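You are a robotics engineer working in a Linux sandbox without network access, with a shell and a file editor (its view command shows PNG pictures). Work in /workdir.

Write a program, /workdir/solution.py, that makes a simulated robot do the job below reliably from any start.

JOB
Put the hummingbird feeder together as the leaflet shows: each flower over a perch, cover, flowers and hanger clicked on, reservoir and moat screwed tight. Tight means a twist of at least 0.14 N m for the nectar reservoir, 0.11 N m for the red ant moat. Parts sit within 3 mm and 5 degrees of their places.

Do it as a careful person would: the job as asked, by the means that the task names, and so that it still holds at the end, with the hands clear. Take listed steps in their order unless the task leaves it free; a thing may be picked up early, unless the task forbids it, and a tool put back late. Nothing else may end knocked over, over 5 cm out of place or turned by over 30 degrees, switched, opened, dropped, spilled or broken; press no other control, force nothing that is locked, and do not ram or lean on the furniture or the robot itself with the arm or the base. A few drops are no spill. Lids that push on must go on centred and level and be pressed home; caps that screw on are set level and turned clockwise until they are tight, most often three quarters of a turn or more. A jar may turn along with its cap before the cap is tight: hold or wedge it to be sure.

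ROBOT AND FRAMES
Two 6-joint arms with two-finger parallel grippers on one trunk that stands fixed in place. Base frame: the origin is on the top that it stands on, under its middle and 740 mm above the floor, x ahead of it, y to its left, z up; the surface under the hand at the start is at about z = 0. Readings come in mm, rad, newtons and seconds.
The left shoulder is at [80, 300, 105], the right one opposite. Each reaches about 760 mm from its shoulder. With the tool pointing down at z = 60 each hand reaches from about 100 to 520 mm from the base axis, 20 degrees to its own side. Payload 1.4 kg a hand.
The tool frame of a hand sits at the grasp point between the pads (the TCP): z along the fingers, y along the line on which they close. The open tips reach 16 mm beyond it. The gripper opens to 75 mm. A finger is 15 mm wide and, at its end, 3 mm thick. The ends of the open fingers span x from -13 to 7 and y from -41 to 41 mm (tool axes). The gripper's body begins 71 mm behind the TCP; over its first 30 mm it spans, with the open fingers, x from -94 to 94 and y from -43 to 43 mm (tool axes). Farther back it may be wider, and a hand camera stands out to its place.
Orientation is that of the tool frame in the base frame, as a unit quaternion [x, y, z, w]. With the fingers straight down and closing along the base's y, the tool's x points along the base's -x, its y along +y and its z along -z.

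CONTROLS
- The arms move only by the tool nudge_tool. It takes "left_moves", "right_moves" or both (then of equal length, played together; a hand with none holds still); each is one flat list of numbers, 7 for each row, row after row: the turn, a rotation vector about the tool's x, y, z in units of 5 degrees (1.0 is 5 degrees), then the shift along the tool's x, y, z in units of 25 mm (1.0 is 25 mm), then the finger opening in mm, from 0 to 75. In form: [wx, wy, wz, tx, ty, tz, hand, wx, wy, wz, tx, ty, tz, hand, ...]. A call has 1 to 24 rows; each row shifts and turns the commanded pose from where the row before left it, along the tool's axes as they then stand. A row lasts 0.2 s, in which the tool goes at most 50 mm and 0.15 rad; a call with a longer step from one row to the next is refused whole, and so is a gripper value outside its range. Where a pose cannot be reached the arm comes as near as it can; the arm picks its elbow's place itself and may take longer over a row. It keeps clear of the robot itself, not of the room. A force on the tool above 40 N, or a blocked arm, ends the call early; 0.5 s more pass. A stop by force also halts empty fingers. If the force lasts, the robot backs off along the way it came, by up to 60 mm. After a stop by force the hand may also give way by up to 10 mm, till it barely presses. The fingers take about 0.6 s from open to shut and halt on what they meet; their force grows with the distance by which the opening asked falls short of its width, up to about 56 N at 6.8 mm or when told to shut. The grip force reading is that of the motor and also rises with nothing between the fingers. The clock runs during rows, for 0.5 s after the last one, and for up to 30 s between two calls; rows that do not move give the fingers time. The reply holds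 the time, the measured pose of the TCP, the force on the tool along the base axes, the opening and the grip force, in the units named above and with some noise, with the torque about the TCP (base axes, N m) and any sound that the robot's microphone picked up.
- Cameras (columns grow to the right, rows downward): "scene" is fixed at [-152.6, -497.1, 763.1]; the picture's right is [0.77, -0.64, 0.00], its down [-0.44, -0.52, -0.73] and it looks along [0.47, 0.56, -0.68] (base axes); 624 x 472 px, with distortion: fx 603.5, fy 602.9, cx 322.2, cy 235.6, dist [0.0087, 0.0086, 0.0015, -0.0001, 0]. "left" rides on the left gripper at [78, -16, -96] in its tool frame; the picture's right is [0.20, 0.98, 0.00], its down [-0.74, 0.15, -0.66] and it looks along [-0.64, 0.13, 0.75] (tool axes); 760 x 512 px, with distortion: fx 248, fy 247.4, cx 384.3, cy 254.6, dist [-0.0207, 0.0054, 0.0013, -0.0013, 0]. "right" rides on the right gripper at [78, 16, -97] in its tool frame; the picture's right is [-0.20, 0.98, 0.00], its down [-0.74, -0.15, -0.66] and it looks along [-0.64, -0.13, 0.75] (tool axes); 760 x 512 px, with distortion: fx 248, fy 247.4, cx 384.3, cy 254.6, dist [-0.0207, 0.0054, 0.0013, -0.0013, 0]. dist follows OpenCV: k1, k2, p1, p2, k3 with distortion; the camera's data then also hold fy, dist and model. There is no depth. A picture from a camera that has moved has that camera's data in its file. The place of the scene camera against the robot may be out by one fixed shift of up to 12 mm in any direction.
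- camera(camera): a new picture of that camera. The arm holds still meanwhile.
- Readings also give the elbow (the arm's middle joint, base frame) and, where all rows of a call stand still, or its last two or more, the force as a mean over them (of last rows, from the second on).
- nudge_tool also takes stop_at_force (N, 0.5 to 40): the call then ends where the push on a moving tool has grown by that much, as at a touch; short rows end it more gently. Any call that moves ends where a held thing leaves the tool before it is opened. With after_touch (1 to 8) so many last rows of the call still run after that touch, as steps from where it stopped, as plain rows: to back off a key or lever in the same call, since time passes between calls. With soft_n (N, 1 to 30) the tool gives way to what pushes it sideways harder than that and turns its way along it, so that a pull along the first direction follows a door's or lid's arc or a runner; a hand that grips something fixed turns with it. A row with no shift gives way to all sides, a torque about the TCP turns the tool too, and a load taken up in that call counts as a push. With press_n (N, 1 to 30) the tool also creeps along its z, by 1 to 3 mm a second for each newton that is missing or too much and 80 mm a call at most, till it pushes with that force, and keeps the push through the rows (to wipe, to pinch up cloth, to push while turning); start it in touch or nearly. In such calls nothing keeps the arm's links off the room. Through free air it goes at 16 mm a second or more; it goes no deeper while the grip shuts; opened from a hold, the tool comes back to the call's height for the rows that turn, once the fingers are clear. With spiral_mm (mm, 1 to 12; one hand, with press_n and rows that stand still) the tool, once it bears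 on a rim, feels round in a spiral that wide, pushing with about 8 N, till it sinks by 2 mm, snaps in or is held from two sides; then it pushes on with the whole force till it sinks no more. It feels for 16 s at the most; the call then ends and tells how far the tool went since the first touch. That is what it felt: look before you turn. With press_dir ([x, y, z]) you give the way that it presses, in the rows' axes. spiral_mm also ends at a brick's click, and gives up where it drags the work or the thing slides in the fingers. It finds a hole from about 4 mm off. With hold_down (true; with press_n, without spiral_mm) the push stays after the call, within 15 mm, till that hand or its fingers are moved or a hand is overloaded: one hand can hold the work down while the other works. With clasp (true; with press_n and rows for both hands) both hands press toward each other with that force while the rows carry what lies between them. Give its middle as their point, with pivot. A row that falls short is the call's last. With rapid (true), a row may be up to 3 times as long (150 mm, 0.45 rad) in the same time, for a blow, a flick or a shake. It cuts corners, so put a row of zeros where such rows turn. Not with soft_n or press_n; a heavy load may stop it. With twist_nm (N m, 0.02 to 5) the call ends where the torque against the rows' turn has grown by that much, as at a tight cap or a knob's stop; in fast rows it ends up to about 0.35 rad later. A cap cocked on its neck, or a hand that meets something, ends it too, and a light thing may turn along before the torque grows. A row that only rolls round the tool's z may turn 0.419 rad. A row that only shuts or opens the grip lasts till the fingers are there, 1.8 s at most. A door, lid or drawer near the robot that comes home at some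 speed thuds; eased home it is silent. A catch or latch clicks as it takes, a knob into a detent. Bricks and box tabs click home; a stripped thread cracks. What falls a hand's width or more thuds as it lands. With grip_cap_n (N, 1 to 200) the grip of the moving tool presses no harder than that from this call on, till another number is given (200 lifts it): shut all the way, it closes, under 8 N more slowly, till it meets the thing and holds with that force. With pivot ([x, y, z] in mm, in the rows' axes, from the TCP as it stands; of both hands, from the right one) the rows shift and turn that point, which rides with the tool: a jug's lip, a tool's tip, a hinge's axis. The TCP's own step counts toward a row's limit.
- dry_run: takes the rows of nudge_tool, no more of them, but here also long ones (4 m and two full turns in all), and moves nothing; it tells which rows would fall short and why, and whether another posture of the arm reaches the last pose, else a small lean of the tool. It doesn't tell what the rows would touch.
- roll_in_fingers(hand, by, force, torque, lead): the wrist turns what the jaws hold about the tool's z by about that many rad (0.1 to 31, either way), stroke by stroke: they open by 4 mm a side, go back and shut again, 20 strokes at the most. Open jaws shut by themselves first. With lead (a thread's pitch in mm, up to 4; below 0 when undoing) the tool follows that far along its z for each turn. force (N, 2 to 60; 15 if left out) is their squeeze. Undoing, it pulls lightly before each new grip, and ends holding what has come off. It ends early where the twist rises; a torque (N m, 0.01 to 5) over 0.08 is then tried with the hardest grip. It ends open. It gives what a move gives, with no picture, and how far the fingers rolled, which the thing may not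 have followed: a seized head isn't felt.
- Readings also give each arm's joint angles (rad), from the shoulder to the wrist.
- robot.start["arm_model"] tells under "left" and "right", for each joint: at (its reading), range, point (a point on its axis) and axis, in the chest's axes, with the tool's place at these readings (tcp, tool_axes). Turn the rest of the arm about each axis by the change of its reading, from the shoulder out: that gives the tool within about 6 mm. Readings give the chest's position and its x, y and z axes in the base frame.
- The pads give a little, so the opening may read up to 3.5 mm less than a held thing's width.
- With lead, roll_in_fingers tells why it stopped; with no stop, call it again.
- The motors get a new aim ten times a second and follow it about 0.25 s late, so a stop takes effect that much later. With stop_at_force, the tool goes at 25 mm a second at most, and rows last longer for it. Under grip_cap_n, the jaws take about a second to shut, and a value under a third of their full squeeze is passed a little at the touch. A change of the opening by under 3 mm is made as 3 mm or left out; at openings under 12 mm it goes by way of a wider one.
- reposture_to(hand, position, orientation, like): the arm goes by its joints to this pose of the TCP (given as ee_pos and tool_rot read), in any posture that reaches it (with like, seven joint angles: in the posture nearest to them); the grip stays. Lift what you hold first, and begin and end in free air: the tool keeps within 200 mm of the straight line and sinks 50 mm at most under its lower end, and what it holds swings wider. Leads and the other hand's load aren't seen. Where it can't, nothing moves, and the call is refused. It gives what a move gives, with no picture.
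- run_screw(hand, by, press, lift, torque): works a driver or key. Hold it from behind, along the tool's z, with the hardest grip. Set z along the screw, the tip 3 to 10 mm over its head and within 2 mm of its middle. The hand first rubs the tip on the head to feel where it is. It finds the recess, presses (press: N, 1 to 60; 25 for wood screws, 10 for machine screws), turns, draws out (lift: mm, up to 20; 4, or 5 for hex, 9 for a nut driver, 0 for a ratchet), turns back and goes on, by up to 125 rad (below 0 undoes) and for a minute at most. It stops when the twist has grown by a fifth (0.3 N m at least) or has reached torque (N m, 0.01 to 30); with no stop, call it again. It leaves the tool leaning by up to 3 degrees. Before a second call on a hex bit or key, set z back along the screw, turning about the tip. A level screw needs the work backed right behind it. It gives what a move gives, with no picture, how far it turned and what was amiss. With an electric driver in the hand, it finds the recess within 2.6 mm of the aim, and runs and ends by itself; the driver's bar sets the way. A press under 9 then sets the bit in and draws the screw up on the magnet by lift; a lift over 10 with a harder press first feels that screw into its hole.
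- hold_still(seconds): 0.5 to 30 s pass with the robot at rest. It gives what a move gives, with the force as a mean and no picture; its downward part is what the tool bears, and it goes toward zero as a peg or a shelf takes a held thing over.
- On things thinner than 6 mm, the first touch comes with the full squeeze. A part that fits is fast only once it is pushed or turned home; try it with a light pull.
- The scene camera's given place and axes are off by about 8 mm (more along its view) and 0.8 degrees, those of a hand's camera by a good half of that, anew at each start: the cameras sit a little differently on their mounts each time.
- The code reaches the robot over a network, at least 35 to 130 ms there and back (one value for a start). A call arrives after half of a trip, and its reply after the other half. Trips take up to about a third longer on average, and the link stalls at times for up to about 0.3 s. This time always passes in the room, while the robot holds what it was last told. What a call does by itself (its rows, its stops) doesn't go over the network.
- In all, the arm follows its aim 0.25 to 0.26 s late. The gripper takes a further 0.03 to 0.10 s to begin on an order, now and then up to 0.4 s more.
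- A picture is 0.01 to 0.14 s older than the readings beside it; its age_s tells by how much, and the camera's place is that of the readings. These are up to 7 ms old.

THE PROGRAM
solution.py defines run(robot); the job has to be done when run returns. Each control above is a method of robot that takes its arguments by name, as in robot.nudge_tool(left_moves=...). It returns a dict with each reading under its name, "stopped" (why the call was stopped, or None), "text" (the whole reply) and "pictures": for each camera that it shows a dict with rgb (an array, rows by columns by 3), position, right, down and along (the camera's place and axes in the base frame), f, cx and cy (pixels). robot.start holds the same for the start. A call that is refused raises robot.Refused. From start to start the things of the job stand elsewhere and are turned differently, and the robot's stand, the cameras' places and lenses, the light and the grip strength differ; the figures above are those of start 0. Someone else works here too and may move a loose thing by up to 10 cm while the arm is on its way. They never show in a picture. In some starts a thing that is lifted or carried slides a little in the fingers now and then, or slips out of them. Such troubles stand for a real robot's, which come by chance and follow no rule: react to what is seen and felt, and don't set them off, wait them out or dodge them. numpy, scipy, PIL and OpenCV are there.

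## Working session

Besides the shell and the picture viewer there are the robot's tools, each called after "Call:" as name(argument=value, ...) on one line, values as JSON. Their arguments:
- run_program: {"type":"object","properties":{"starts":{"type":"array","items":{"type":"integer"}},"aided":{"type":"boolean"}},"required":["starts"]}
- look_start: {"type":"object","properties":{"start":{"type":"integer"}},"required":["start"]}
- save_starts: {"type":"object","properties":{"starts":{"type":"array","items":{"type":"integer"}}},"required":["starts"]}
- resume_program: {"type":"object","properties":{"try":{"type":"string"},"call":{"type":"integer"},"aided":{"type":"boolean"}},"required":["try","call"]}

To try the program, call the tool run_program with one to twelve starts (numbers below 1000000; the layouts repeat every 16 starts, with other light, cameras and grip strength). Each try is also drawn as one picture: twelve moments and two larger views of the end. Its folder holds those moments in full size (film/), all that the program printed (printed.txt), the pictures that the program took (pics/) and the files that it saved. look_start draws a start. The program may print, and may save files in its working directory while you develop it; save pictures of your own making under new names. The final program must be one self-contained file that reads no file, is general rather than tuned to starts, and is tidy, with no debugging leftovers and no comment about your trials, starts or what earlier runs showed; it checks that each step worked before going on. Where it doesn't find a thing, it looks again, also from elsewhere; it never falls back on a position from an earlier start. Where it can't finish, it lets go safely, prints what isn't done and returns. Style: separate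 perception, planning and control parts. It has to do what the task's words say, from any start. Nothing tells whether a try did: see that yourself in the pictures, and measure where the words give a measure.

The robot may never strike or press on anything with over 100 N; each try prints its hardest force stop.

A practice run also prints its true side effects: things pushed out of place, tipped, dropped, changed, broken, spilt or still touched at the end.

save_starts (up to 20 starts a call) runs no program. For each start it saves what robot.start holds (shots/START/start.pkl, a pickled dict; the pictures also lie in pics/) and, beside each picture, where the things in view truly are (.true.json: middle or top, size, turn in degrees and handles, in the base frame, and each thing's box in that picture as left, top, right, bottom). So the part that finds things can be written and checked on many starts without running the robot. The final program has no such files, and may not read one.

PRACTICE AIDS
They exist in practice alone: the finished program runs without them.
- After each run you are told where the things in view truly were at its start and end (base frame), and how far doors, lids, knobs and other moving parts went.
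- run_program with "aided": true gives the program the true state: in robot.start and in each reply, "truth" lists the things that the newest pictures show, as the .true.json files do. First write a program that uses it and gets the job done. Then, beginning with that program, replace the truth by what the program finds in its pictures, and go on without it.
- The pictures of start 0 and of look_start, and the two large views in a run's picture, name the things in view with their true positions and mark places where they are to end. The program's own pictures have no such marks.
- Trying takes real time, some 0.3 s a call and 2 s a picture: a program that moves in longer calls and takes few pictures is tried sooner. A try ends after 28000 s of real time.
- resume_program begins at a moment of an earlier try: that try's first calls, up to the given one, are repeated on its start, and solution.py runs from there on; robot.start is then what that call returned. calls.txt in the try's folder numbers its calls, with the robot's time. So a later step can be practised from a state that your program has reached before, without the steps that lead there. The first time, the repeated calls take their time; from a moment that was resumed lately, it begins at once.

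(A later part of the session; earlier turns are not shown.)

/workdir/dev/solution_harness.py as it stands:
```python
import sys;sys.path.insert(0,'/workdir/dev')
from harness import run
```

```bash
cd /workdir; cat src/45_search.py
```

```text
# ======================================================================================
# Perception: finding things by colour and silhouette
# ======================================================================================

ROBOT = -2
# The leaflet's red drawings: place across and up its face, and half their width and height.
DRAWINGS = np.array([(152, 220, 32, 24), (50, 208, 33, 18), (-51, 230, 28, 24), (-152, 216, 26, 16),
                     (152, 120, 28, 16), (50, 121, 20, 12), (-50, 138, 12, 11), (102, 37, 22, 14), (-102, 48, 25, 25)])


def ramp(values, low, high):
    return np.clip((values - low) / (high - low), 0, 1)


def within_reach(points, reach=800):
    bases = np.array([nominal_base(side)[:2, 3] for side in SIDES])
    return (norm(points[..., None, :2] - bases).min(-1) < reach) & (points[..., X] > -200)


def colour_evidence(picture, camera):
    """For each colour, how much each pixel looks like it, judged against the table's grey."""
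    logs = np.log(cv2.GaussianBlur(picture.rgb, (0, 0), 0.6).clip(0) + 10)
    tints = np.dstack([logs[..., 0] - logs[..., 1], logs[..., 2] - logs[..., 1], logs.max(2)])
    coarse = tints[4::8, 4::8]
    rays = picture.rays(lattice(*map(np.arange, coarse.shape[:2]))[:, ::-1] * 8 + 4) @ camera[:3, :3].T
    on_table = within_reach(camera[:3, 3] + rays * (camera[Z, 3] / np.maximum(-rays[:, Z:], 1e-3)), 520)
    grey = (norm(coarse[..., :2]) < 0.3) & (on_table.reshape(coarse.shape[:2]) | (on_table.sum() < 100))
    grey &= coarse[..., 2] > np.percentile(coarse[grey, 2], 70) - 0.7
    typical = np.median(coarse[grey], axis=0)
    weights = (grey * np.exp(-((coarse - typical) ** 2 @ [50, 50, 6]))).astype(np.float32)
    blur = (0, 0), picture.focal[0] ** -1 * 2500
    local = (cv2.GaussianBlur((coarse - typical) * weights[..., None], *blur)
             / (cv2.GaussianBlur(weights, *blur)[..., None] + 0.02))
    red, blue, light = np.moveaxis(tints - typical - cv2.resize(local, tuple(picture.size)), 2, 0)
    magenta = red + blue
    evidence = {RED: ramp(red, 0.45, 0.85) * ramp(blue + 0.5 * red, 0, 0.15),
                YELLOW: ramp(-blue - 2 * red, 0.1, 0.35) * ramp(red, -0.2, -0.05) * ramp(-blue, 0.25, 0.5),
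                GREEN: ramp(-magenta, 0.25, 0.55) * ramp(-red, 0.15, 0.3),
                WHITE: ramp(light, 0.08, 0.26) * ramp(-abs(magenta), -0.14, -0.07) * ramp(-abs(blue), -0.35, -0.2),
                BLACK: ramp(-light, 0.5, 1.0) * ramp(-abs(magenta), -0.45, -0.25) * ramp(-red, -0.45, -0.25),
                CREAM: ramp(light, -0.7, -0.2) * ramp(-abs(magenta), -0.2, -0.1)}
    evidence[PINK] = ramp(magenta, 0.06, 0.14) * ramp(light, -1.1, -0.7) * (1 - evidence[RED])
    evidence[TAN] = ramp(red - blue, 0.25, 0.45) * ramp(-blue - 0.6 * red, 0, 0.1) * ramp(red, 0.05, 0.12) \
        * (1 - evidence[YELLOW])
    return {colour: values.astype(np.float32) for colour, values in evidence.items()}


class View:
    """A picture, the place of its camera, and what is known to stand in front of it."""
    STEP = 3

    def __init__(self, picture, camera, solids, spheres, evidence=None):
        self.picture, self.camera, self.from_world = picture, camera, inverse(camera)
        self.eye = camera[:3, 3]
        self.solids = [(shape, self.from_world @ pose) for shape, pose in solids]
        self.spheres = apply(self.from_world, spheres[:, :3]), spheres[:, 3]
        self.evidence = evidence or colour_evidence(picture, camera)

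    def pixels(self, points):
        return self.picture.pixels(apply(self.from_world, points))

    def on_plane(self, pixels, height):
        rays = self.picture.rays(pixels) @ self.camera[:3, :3].T
        return self.eye + rays * ((self.eye[Z] - height) / np.maximum(-rays[..., Z:], 1e-3))

    @cached_property
    def layers(self):
        """Coarse pictures of the depth and the index of the solid that shows in each pixel."""
        valid = self.picture.valid[::self.STEP, ::self.STEP]
        slopes = self.picture.rays(lattice(*map(np.arange, valid.shape))[:, ::-1] * self.STEP)[:, :2]
        depths, owners = first_hits(slopes, self.solids)
        covered = (sphere_depths(slopes, *self.spheres) < depths) | ~valid.ravel()
        return np.where(covered, 0, depths).reshape(valid.shape), np.where(covered, ROBOT, owners).reshape(valid.shape)

    def presence(self, index, kind):
        """Pixels in which the solid should show, and the share of them that has its colours."""
        shown = self.layers[1] == index
        matching = sum(self.evidence[colour][::self.STEP, ::self.STEP][shown] for colour in set(kind.colours))
        return shown.sum() * self.STEP ** 2, matching.sum() / max(shown.sum(), 1)

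    def free_depths(self, ignored):
        """How far the camera sees in each pixel, if the ignored solids are not there."""
        depths = np.where(np.isin(self.layers[1], ignored), FAR, self.layers[0]).astype(np.float32)
        depths = cv2.erode(depths, np.ones((3, 3)))
        return np.repeat(np.repeat(depths, self.STEP, 0), self.STEP, 1)[:self.picture.size[1], :self.picture.size[0]]

    def unhidden(self, points, free_depths):
        local = apply(self.from_world, points)
        limits = cv2.remap(free_depths, self.picture.pixels(local).astype(np.float32), None, cv2.INTER_NEAREST)
        return ((local[..., Z] > 10) & (local[..., Z] < limits)).astype(np.float32)


@dataclass
class Sighting:
    kind: Kind
    pose: np.ndarray
    score: float
    fit: object = None

    @property
    def middle(self):
        return apply(self.pose, self.kind.shape.middle)

    @property
    def rating(self):
        """Its score by colour and the fit of its edges, taken together."""
        return (self.score + self.fit.support[0] + self.fit.detail[0]) / 3


def silhouettes(kind, pose, eye, height, cell):
    """A template for each colour: the thing as seen from the eye, cast onto a level plane."""
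    samples = kind.shape.samples(round(kind.shape.radius / 24, 1))
    points, middle = apply(pose, samples), apply(pose, kind.shape.middle)
    order = np.argsort(-norm(points - eye))
    cast = eye + (points - eye) * ((eye[Z] - height) / (eye[Z] - points[:, Z:]).clip(20))
    cells = np.round((cast - middle)[order, :2] / cell * 2).astype(int).clip(-80, 80)
    half = abs(cells).max(0) // 2 + 5
    labels = np.full(4 * half + 1, -1)
    labels[tuple((cells + 2 * half).T)] = kind.colour_at(samples)[order]
    masks = {colour: cv2.morphologyEx(np.float32(labels == colour), cv2.MORPH_CLOSE, np.ones((3, 3)))
             for colour in set(kind.colours)}
    return {colour: cv2.blur(mask, (2, 2))[::2, ::2] for colour, mask in masks.items()}


def overlap_scores(templates, evidence, visible):
    """How well the templates match the evidence at each place: 1 if fully, with a clear surround."""
    def correlate(image, kernel):
        return cv2.filter2D(image, -1, kernel, borderType=cv2.BORDER_CONSTANT).clip(0)
    whole = sum(templates.values())
    near, wide = (cv2.dilate(np.float32(whole > 0.2), cv2.getStructuringElement(cv2.MORPH_ELLIPSE, (size, size)))
                  for size in (3, 9))
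    coloured = sum(evidence.values()) * visible
    common = sum(correlate(evidence[colour] * visible, template) for colour, template in templates.items())
    expected, found = correlate(visible, whole ** 2), correlate(coloured ** 2, near)
    clutter = correlate(coloured + 0.4 * (1 - visible), wide - near) / (wide - near).sum()
    return 2 * common / (expected + found + 1e-3) * np.sqrt(ramp(expected / (whole ** 2).sum(), 0, 0.85)) - clutter


def patches(view, kind, free_depths):
    """Table places of the patches of colour that are large enough for a thing of that kind."""
    height = apply(kind.rests()[0], kind.shape.middle)[Z]
    main = kind.colours[len(kind.colours) // 2]
    mask = np.uint8((view.evidence[main] > 0.4) & (free_depths > 0))
    if main in (BLACK, WHITE, PINK):
        mask = cv2.morphologyEx(mask, cv2.MORPH_OPEN, np.ones((3, 3)))
    places = view.on_plane(np.c_[columns, rows], height)
    depths = apply(view.from_world, places)[:, Z]
    usable = within_reach(places) & (depths < free_depths[rows, columns])
    labels = cv2.connectedComponents(mask)[1][rows, columns][usable]
    areas = np.bincount(labels, (depths[usable] / view.picture.focal[0]) ** 2, 1) / kind.shape.radius ** 2
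    found = [places[usable][labels == label] for label in np.flatnonzero((areas > 0.08) & (areas < 60))]
    return [patch for patch in found if len(patch) >= 12]


def match(view, kind, rest, patch, free_depths):
    """The poses in which a thing in that resting pose fits a patch of colour best."""
    height, cell = apply(rest, kind.shape.middle)[Z], kind.shape.radius / 13
    patch = view.on_plane(view.pixels(patch), height)
    centre = np.median(patch[:, :2], axis=0)
    low = np.maximum(patch[:, :2].min(0), centre - 60 * cell) - 20 * cell
    high = np.minimum(patch[:, :2].max(0), centre + 60 * cell) + 20 * cell
    xs, ys = np.arange(low[X], high[X], cell), np.arange(low[Y], high[Y], cell)
    grid = lattice(xs, ys, [height]).reshape(len(xs), len(ys), 3)
    visible, pixels = view.unhidden(grid, free_depths), view.pixels(grid)
    evidence = {colour: sample(view.evidence[colour], pixels) for colour in set(kind.colours)}
    yaws = np.arange(0, max(kind.period_at(rest), 1e-3), 10 * DEG)
    scores = np.array([overlap_scores(silhouettes(kind, shift(centre) @ spin(yaw) @ rest, view.eye, height, cell),
                                      evidence, visible) for yaw in yaws])
    best, found = scores.max(0), []
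    for i, j in np.argwhere((best > 0.45) & (best == cv2.dilate(best, np.ones((13, 13)))) & within_reach(grid)):
        first = scores[:, i, j].argmax()
        other_end = scores * (abs(wrap(yaws - yaws[first])) > 2)[:, None, None] * (norm(grid - grid[i, j]) < 5 * cell)
        for turn, row, column in ((first, i, j), np.unravel_index(other_end.argmax(), scores.shape)):
            if turn == first and (row, column) == (i, j) or other_end[turn, row, column] > best[i, j] - 0.1:
                found.append(Sighting(kind, shift([xs[row], ys[column]]) @ spin(yaws[turn]) @ rest,
                                      scores[turn, row, column]))
    return found


def find_things(view, kinds, ignored, fallen=()):
    """Sightings of things of these kinds on the table, best first. The ignored solids hide nothing."""
    free_depths = view.free_depths(ignored)
    sightings = [sighting for kind in kinds for patch in patches(view, kind, free_depths)
                 for rest in kind.rests(kind in fallen) for sighting in match(view, kind, rest, patch, free_depths)]
    return sorted(sightings, key=lambda sighting: -sighting.score)


def same_place(a, b):
    """Whether two things would overlap so much that only one of them can be there."""
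    radii = [min(thing.kind.shape.high[:2]) for thing in (a, b)]
    return LEAFLET not in (a.kind, b.kind) and norm((a.middle - b.middle)[:2]) < max(*radii, 0.75 * sum(radii))


def distinct(sightings):
    kept = []
    for sighting in sightings:
        if not any(same_place(sighting, other) for other in kept):
            kept.append(sighting)
    return kept


def find_leaflet(view, ignored):
    """The upright leaflet, by its pattern of red drawings on blank paper."""
    seen = np.float32(view.free_depths(ignored) > 0)
    reddish = cv2.GaussianBlur(view.evidence[RED] + view.evidence[PINK], (0, 0), 1) * seen
    blank = view.evidence[CREAM] * seen
    marks = DRAWINGS[:, None, :2] + DRAWINGS[:, None, 2:] * circle(4, 0.5)
    margins = DRAWINGS[:, None, :2] + (DRAWINGS[:, None, 2:] + 14) * circle(4)
    spots = np.insert(np.r_[marks, margins].reshape(-1, 2), 0, 0, axis=1)
    face = apply(LEAFLET.rests()[0] @ spin(LEAFLET_LEAN, Y), spots)
    places = lattice(np.arange(300, 900, 16), np.arange(-600, 600, 16), np.arange(-70, 71, 7) * DEG)
    for step in (4, 1, 0):
        scores = []
        for chunk in np.array_split(places, len(places) // 20000 + 1):
            pixels = view.picture.pixels(apply(view.from_world @ shift(chunk[:, :2]) @ spin(chunk[:, 2]), face))
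            red, paper, shown = (sample(image, pixels).reshape(-1, 2, len(DRAWINGS), 4).mean(3)
                                 for image in (reddish, blank, seen))
            scores.append(((red[:, 0] - red[:, 1]) * (0.3 + 0.7 * paper[:, 1]) - 0.3 * shown[:, 0]).sum(1))
        best = places[np.argmax(np.concatenate(scores))]
        places = best + lattice(*[np.arange(-4, 5)] * 3) * [step, step, 0.4 * step * DEG]
    return Sighting(LEAFLET, shift(best[:2]) @ spin(best[2]) @ LEAFLET.rests()[0], scores[0].max())


# Points on a spigot's outline: how far across the line of sight, how far along it, and how high on the cover.
SPIGOT_OUTLINE = np.r_[lattice([-3.7, 3.7], [0], [12.5, 15.5, 18.5]), [(-2.2, 2.5, 21), (0, 3.3, 21), (2.2, 2.5, 21)]]


def cover_turn(view, pose):
    """The turn of the cover that puts its spigots on edges, if one turn clearly does."""
    turns, up = np.arange(-45, 45) * DEG, pose[:3, Z]
    feet = apply(pose @ spin(turns[:, None] + np.arange(4) * QUARTER), [SPIGOT_RADIUS, 0, 0]).reshape(-1, 1, 3)
    across = np.cross(up, feet - view.eye)
    across /= norm(across)[..., None]
    outward = SPIGOT_OUTLINE[:, [X]] * across + SPIGOT_OUTLINE[:, [Y]] * np.cross(across, up)
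    points = feet + outward + SPIGOT_OUTLINE[:, [Z]] * up
    pixels = view.pixels(points).reshape(-1, 2)
    normals = view.pixels(points + 0.1 * outward).reshape(-1, 2) - pixels
    strengths = edge_strengths(view.picture, pixels, normals / (norm(normals)[:, None] + 1e-9),
                               np.zeros((len(pixels), 3)), 0)[1].mean(1).reshape(points.shape[:2])
    shown = view.unhidden(points + 0.6 * outward + 0.06 * (view.eye - points), view.free_depths([]))
    edges = shown * np.maximum(strengths - 1, 0) / (strengths + 4)
    scores = (np.minimum(edges[:, :3].mean(1), edges[:, 3:6].mean(1)) + edges.mean(1)).reshape(-1, 4).sum(1)
    best = scores.argmax()
    rivals = scores[abs(wrap(turns - turns[best], QUARTER)) > 12 * DEG]
    return turns[best] if scores[best] > 1.5 * rivals.max() + 0.25 else None


def colour_search(view, things, pivot, spread, free_depths, random):
    """The motion about a pivot that lays things (kind, pose) best on their colours.

    The motion is drawn from twists with the given spread, in ever narrower rounds.
    """
    clouds = []
    for kind, pose in things:
        samples = kind.shape.samples(round(kind.shape.radius / 6, 1))
        samples = samples[random.permutation(len(samples))[:60]]
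        clouds.append((apply(inverse(pivot) @ pose, samples), kind.colour_at(samples)))
    elite = np.zeros((1, 6))
    for narrowing in (1, 0.3, 0.1, 0.03):
        twists = elite[random.integers(len(elite), size=2500)] + random.normal(size=(2500, 6)) * spread * narrowing
        motions = shift(twists[:, 3:])
        motions[:, :3, :3] = Rotation.from_rotvec(twists[:, :3]).as_matrix()
        scores = -0.01 * norm(twists / (spread + 1e-9)) ** 2
        for cloud, colours in clouds:
            points = apply(pivot @ motions, cloud)
            pixels, shown = view.pixels(points), view.unhidden(points, free_depths)
            matching = sum(sample(view.evidence[colour], pixels) * (colours == colour) for colour in set(colours))
            scores += ((matching * shown).sum(1) + 4) / (shown.sum(1) + 8)
        order = np.argsort(-scores)
        elite = twists[order[:25]]
    return pivot @ motions[order[0]] @ inverse(pivot)
```

```bash
cd /workdir; cat > dev/sheet.py <<'E'
import sys,glob,cv2,numpy as np,os,re
run,a,b=sys.argv[1],int(sys.argv[2]),int(sys.argv[3]);cols=int(sys.argv[4]) if len(sys.argv)>4 else 4
fs=[f for f in sorted(glob.glob(f'/workdir/runs/{run}/pics/*.png')) if a<=int(os.path.basename(f).split('_')[0])<=b]
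W=1800//cols;H=W*512//760
ims=[]
for f in fs:
    im=cv2.resize(cv2.imread(f),(W,H),interpolation=cv2.INTER_AREA);cv2.putText(im,os.path.basename(f)[:-4],(4,16),0,.55,(0,255,255),2);ims.append(im)
while len(ims)%cols: ims.append(np.zeros_like(ims[0]))
cv2.imwrite('/tmp/sheet.png',np.vstack([np.hstack(ims[i:i+cols]) for i in range(0,len(ims),cols)]));print(len(fs))
E
ls runs/058_start83/pics/*.png | sed 's/.*\///; s/.png//' | tr '\n' ' '; cat runs/058_start83/pics/003_left.json | head -c 900
```

```text
000_left 000_right 000_scene 003_left 006_left 009_left 012_left 016_left 019_left 021_right 024_right 027_right 030_right 034_right 037_right 038_scene 042_right 050_right 054_right 062_right 065_right 073_right 079_right 082_right 096_right 101_left 106_left 108_left 111_right 113_left 114_right 121_left 133_left 137_right 144_right 147_right 149_left 151_right 152_left 170_right 173_left 180_left 182_left 184_left 200_left 205_right 209_right 214_right 221_right 225_right 229_right 234_right 236_right 253_right 257_left 261_left 265_left 272_left 274_left 278_left 281_left 283_left 299_left 304_right 309_right 312_right 314_right 329_right 332_right 337_right 339_right 341_right 354_right 358_right 364_right 366_right 368_left 370_right 371_left 392_right 394_right 396_left 398_left 402_right 407_right 410_right 412_right 416_right 418_left 420_right 421_left 425_right 429_left 431_right 432_left 444_right 452_right 455_left 462_left 465_left 467_left 482_left 484_left 487_right 489_right 492_right 494_right 496_right 498_right 500_right 502_right 504_right 506_right 508_right 510_right 512_right 514_right 516_right 519_right 521_left 523_right 525_right 527_right 529_right 531_right 533_right 535_right 537_right 539_right 541_right 544_right 546_right 548_right 550_right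 552_right 554_right 556_right 558_right 560_right 562_right 564_right 566_right 568_right 571_left 573_right 575_left 577_right 579_right 581_left 583_left 585_right 587_left 589_right 591_right 593_right 595_right 597_left 600_right 602_left 604_right 606_right 608_left 610_left 612_right 614_right 616_right 618_right 620_right 622_right 624_right 626_right 628_right 630_right 633_right 635_right 637_right 639_left 641_right 643_right 646_right 648_left 650_left 652_left 654_left 656_left 658_left {"position": [204.2, 182.0, 264.6], "right": [-0.6963, 0.7154, -0.058], "down": [0.3228, 0.3843, 0.8649], "along": [0.641, 0.5835, -0.4986], "f": 248.0, "cx": 384.3, "cy": 254.6, "fy": 247.4, "dist": [-0.0207, 0.0054, 0.0013, -0.0013, 0], "model": "radial", "age_s": 0.035}
```

```bash
cd /workdir; python3 dev/sheet.py 058_start83 358 467 5
```

```text
28
```

View /tmp/sheet.png

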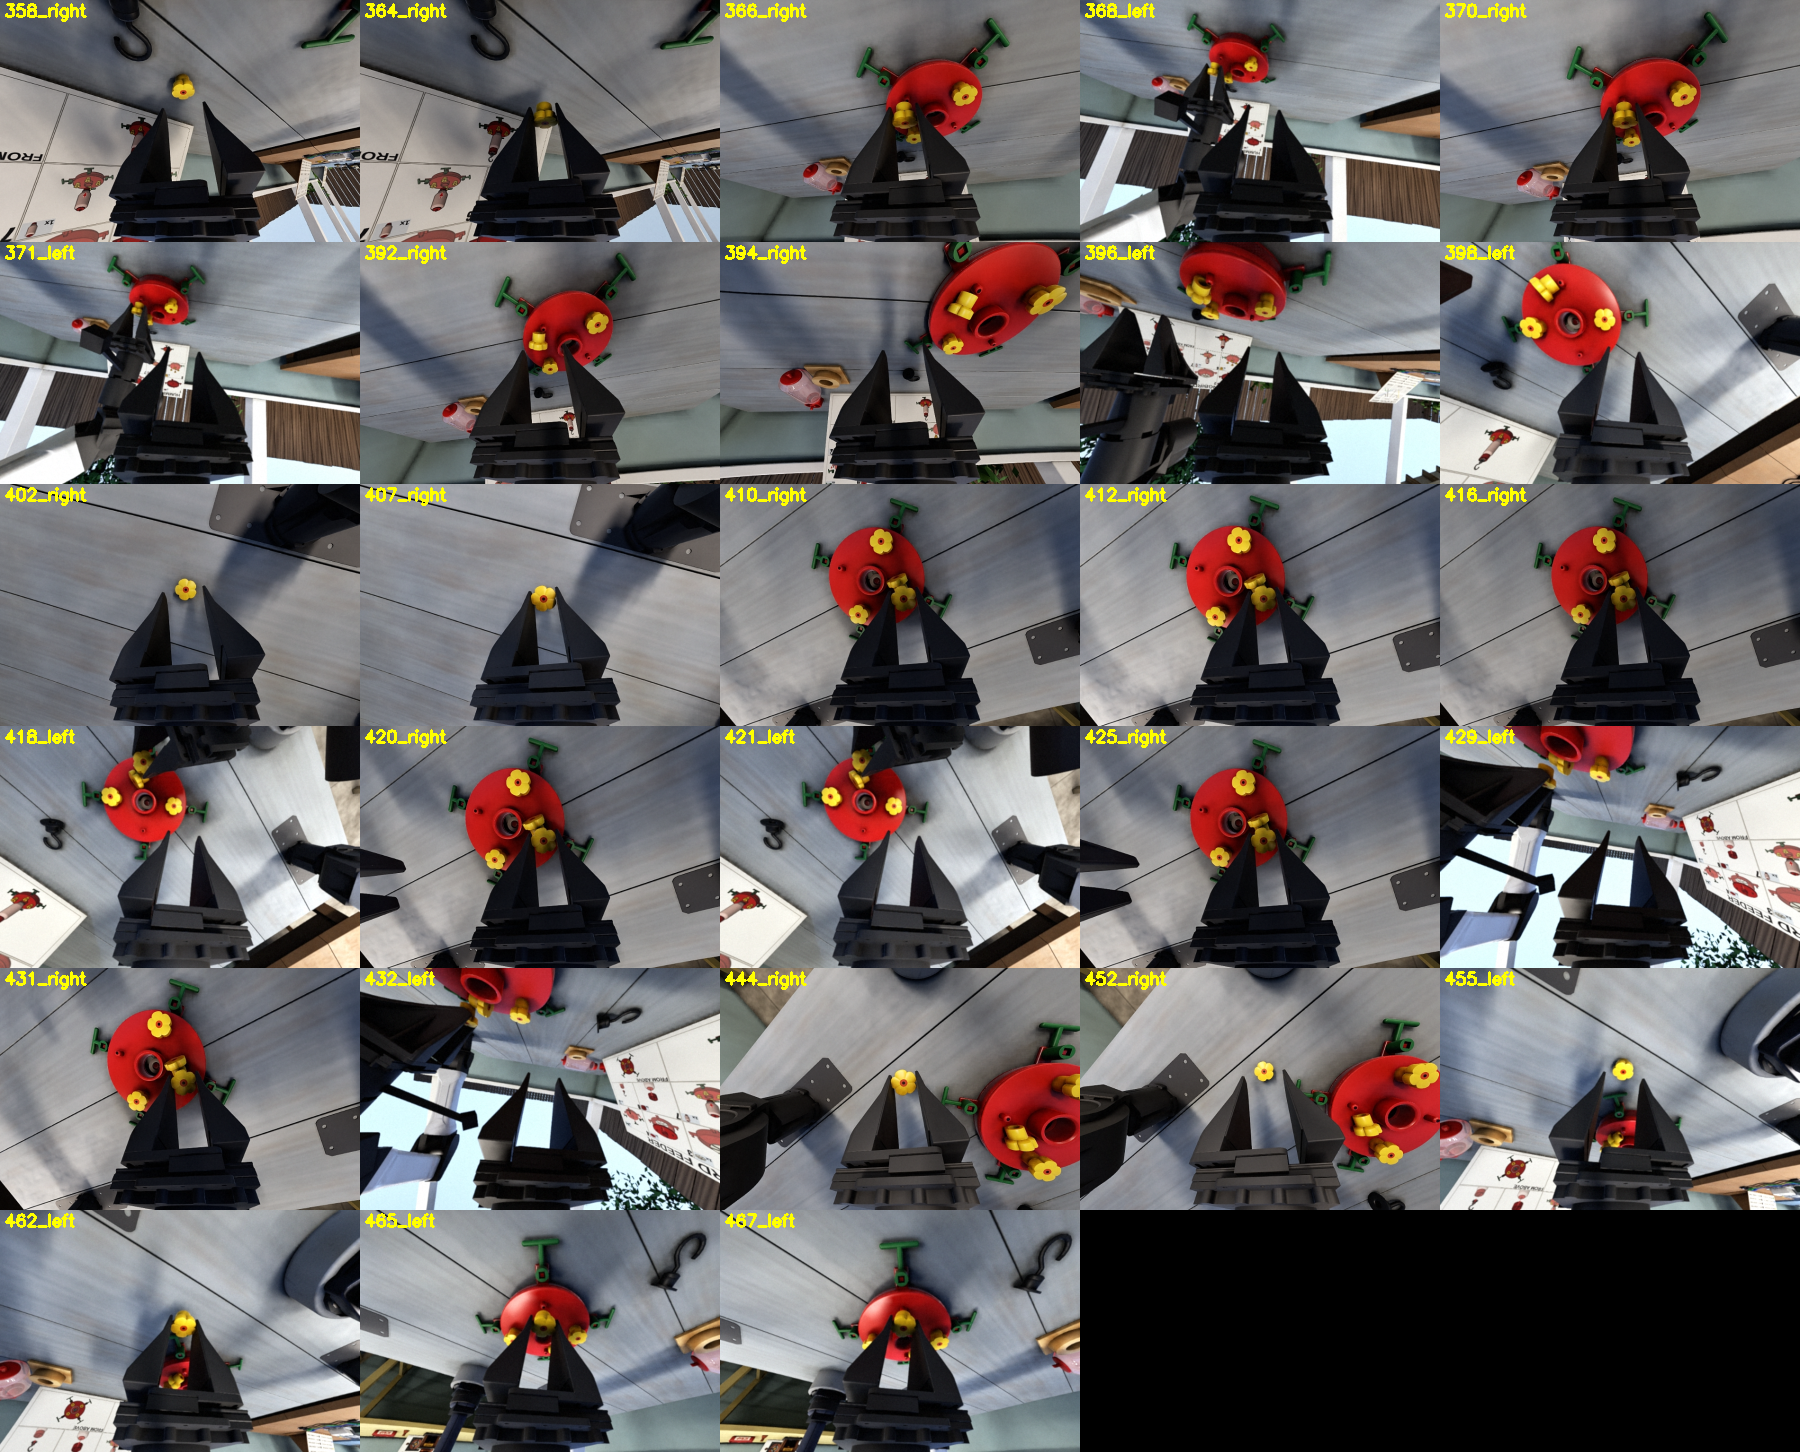

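```bash
cd /workdir; python3 - <<'E'
import cv2,numpy as np
R='runs/058_start83/pics/'
L=[('358_right',385,185),('364_right',385,235),('366_right',385,245),('368_left',280,150),('370_right',385,245),('371_left',290,140),('392_right',375,205),('407_right',385,240)]
ims=[]
for n,x,y in L:
    im=cv2.imread(R+n+'.png')[y-55:y+55,x-55:x+55];im=cv2.resize(im,None,fx=4,fy=4,interpolation=cv2.INTER_CUBIC);im=(255*(im/255.)**.7).astype(np.uint8);cv2.putText(im,n,(4,16),0,.55,(0,255,255),2);ims.append(im)
cv2.imwrite('/tmp/z.png',np.vstack([np.hstack(ims[:4]),np.hstack(ims[4:])]))
E
cp dev/solution_harness.py solution.py; cat dev/limit.json; grep -n "FLOWER" src/*.py
```

```text
{"setbacks":8}
src/20_shapes.py:97:FLOWER = Kind("flower", 4, flower_shape(), (YELLOW,), 0, (0,), toppled=(72.5,))
src/20_shapes.py:106:PARTS = (BASIN, BAFFLE, COVER, PERCH, FLOWER, RESERVOIR, MOAT, HANGER)
src/65_grasps.py:57:    with_makeshifts(Grip(FLOWER, 18, (0, 0, 8), 26.7, 42, 40, FROM_ABOVE), FROM_BEYOND),
src/65_grasps.py:83:    far_grip(FLOWER, 18, 1, point=(3, 0, 12), rolls=(0,)), far_grip(FLOWER, 18.5),
src/65_grasps.py:84:    far_grip(FLOWER, 19.5, 3, point=(5.5, 0, 17.5)),
src/65_grasps.py:91:    *[GRIPS[kind][0] for kind in (BAFFLE, COVER, PERCH, FLOWER)],
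src/80_task.py:240:    Step(FLOWER, COVER, (SPIGOT_RADIUS, 0, 11), entry=10.5, rest=3, steepness=30, push=32, clicks=True),
```

View /tmp/z.png

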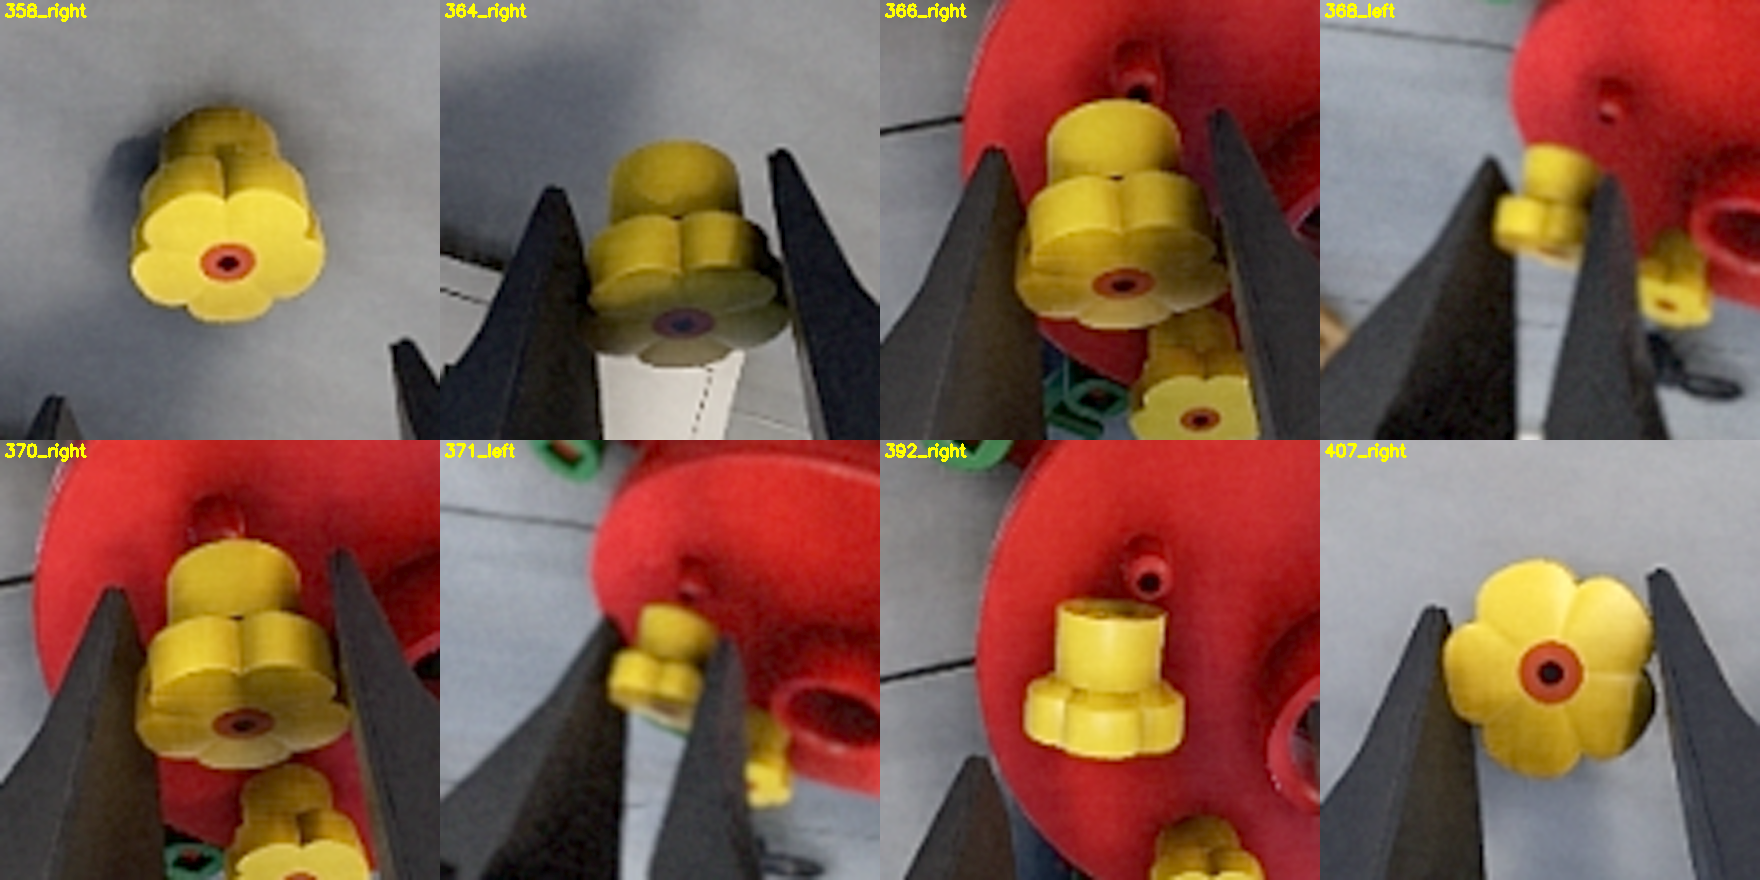

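Call:
run_program(starts=[83,87], aided=true)

```text
start 83: the program ran to its end; ended at 1479 s after 688 calls; force stops 0; side effects: none; picture: runs/059_start83/film.png
truly, at the start (base frame, mm): feeder basin middle [263.0, -73.0, 13.0], turned 61.0 degrees; white baffle ring middle [501.0, -208.0, 9.0], turned 172.0 degrees; green perch middle [224.0, 364.0, 10.0], turned 14.0 degrees; green perch middle [179.0, 188.0, 10.0], turned 50.0 degrees; green perch middle [401.0, -391.0, 10.0], turned 128.0 degrees; green perch middle [309.0, -529.0, 10.0], turned 42.0 degrees; feeder cover middle [407.0, 154.0, 15.0], turned 107.0 degrees; yellow flower port middle [255.0, -304.0, 11.0], turned 51.0 degrees; yellow flower port middle [177.0, -404.0, 11.0], turned 18.0 degrees; yellow flower port middle [314.0, -251.0, 11.0], turned 108.0 degrees; yellow flower port middle [481.0, -19.0, 11.0], turned -14.0 degrees; nectar reservoir middle [489.0, -365.0, 29.0], turned 84.0 degrees; red ant moat middle [623.0, -413.0, 20.0], turned 161.0 degrees; hanger middle [460.0, -89.0, 8.0], turned 117.0 degrees; drying block middle [460.0, -300.0, 13.0], turned -90.0 degrees; leaflet middle [664.0, -130.0, 133.0], turned -90.0 degrees
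truly, at the end (base frame, mm): feeder basin middle [266.0, -1.0, 13.0], turned 171.0 degrees; white baffle ring middle [266.0, -1.0, 13.0], turned 14.0 degrees; green perch middle [208.0, 78.0, 14.0], turned 126.0 degrees; green perch middle [324.0, -79.0, 14.0], turned -54.0 degrees; green perch middle [344.0, 57.0, 14.0], turned 36.0 degrees; feeder cover middle [266.0, -1.0, 34.0], turned -9.0 degrees; yellow flower port middle [305.0, 28.0, 41.0], turned 125.0 degrees; yellow flower port middle [237.0, 38.0, 42.0], turned 54.0 degrees; yellow flower port middle [226.0, -30.0, 41.0], turned -19.0 degrees; yellow flower port middle [295.0, -40.0, 41.0], turned -128.0 degrees; nectar reservoir middle [266.0, -1.0, 107.0], turned 12.0 degrees; red ant moat middle [266.0, -1.0, 189.0], turned -158.0 degrees; hanger middle [266.0, -1.0, 229.0], turned -153.0 degrees; drying block middle [460.0, -300.0, 13.0], turned -90.0 degrees; leaflet middle [664.0, -130.0, 133.0], turned -90.0 degrees
[686] The feeder is put together. 
calls 688 pics 130 clock 1478 real 1616 cpu 171

start 87: the program ran to its end; ended at 1756 s after 805 calls; force stops 0; side effects: none; picture: runs/059_start87/film.png
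truly, at the start (base frame, mm): feeder basin middle [275.0, 17.0, 13.0], turned -167.0 degrees; white baffle ring middle [102.0, 109.0, 9.0], turned -64.0 degrees; green perch middle [181.0, 258.0, 10.0], turned 146.0 degrees; green perch middle [552.0, 349.0, 10.0], turned -131.0 degrees; green perch middle [210.0, -396.0, 10.0], turned -130.0 degrees; green perch middle [418.0, -94.0, 10.0], turned -76.0 degrees; feeder cover middle [442.0, 209.0, 15.0], turned -95.0 degrees; yellow flower port middle [516.0, -287.0, 11.0], turned -113.0 degrees; yellow flower port middle [208.0, -148.0, 11.0], turned -103.0 degrees; yellow flower port middle [516.0, -345.0, 11.0], turned -176.0 degrees; yellow flower port middle [295.0, -169.0, 11.0], turned -116.0 degrees; nectar reservoir middle [358.0, -300.0, 29.0], turned 66.0 degrees; red ant moat middle [363.0, -175.0, 20.0], turned -46.0 degrees; hanger middle [460.0, 16.0, 8.0], turned -152.0 degrees; drying block middle [460.0, -200.0, 13.0], turned -90.0 degrees; leaflet middle [653.0, -64.0, 133.0], turned -90.0 degrees
truly, at the end (base frame, mm): feeder basin middle [293.0, 22.0, 13.0], turned 78.0 degrees; green perch middle [239.0, 104.0, 14.0], turned 123.0 degrees; green perch middle [346.0, -60.0, 14.0], turned -57.0 degrees; green perch middle [375.0, 75.0, 14.0], turned 33.0 degrees; feeder cover middle [293.0, 22.0, 34.0], turned -12.0 degrees; yellow flower port middle [319.0, -19.0, 41.0], turned 171.0 degrees; yellow flower port middle [334.0, 49.0, 41.0], turned -12.0 degrees; yellow flower port middle [266.0, 63.0, 41.0], turned 156.0 degrees; nectar reservoir middle [293.0, 22.0, 107.0], turned -168.0 degrees; red ant moat middle [293.0, 22.0, 189.0], turned 7.0 degrees; hanger middle [293.0, 22.0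, 229.0], turned -167.0 degrees; drying block middle [460.0, -200.0, 13.0], turned -90.0 degrees
[45] the baffle lies otherwise than was thought. [660] the hanger wouldn't go onto its seat. [716] the hanger wouldn't go onto its seat. [802] The feeder is put together. 
calls 805 pics 170 clock 1756 real 1932 cpu 228
```

```bash
cd /workdir; ls runs/058_start87/pics/*.png | sed 's/.*\///; s/.png//' | tr '\n' ' '; python3 dev/sheet.py 058_start87 385 470 5
```

```text
000_left 000_right 000_scene 003_left 006_left 009_left 012_left 016_left 019_left 021_right 024_right 027_right 030_right 034_right 037_right 038_scene 041_left 047_left 049_left 058_left 062_right 068_right 071_right 073_right 088_right 092_left 099_left 103_left 105_right 107_left 108_right 116_left 126_left 132_right 139_right 141_right 145_left 147_right 148_left 166_right 171_left 177_left 181_left 183_left 199_left 203_left 207_left 211_left 218_left 221_left 228_left 231_left 233_left 250_left 255_right 258_right 264_right 269_right 271_right 288_right 291_right 298_right 300_right 302_right 304_right 319_right 322_right 326_right 329_right 331_right 345_right 347_right 354_right 356_right 359_left 361_right 362_left 377_right 381_right 390_right 392_right 395_right 398_right 400_left 402_left 405_left 407_left 409_left 411_right 413_right 415_right 417_right 419_left 421_left 424_left 426_right 428_right 431_right 438_right 440_right 445_right 447_right 454_right 456_right 458_right 460_right 463_right 466_right 468_left 470_right 472_right 474_left 476_left 479_right 482_right 487_right 489_right 496_right 498_right 502_right 504_right 511_right 513_right 516_right 518_right 520_right 523_left 525_left 527_left 529_left 531_left 533_left 535_right 539_right 541_right 544_right 546_right 548_right 550_left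 552_left 555_right 557_right 561_right 563_right 565_right 567_left 569_left 571_left 573_left 575_left 577_right 579_right 581_right 583_right 585_left 588_left 590_left 592_left 594_left 598_right 600_right 602_right 604_right 606_right 608_left 610_left 613_left 615_left 617_left 619_right 623_right 625_right 627_right 629_right 631_right 633_left 635_left 638_left 640_right 642_left 31
```

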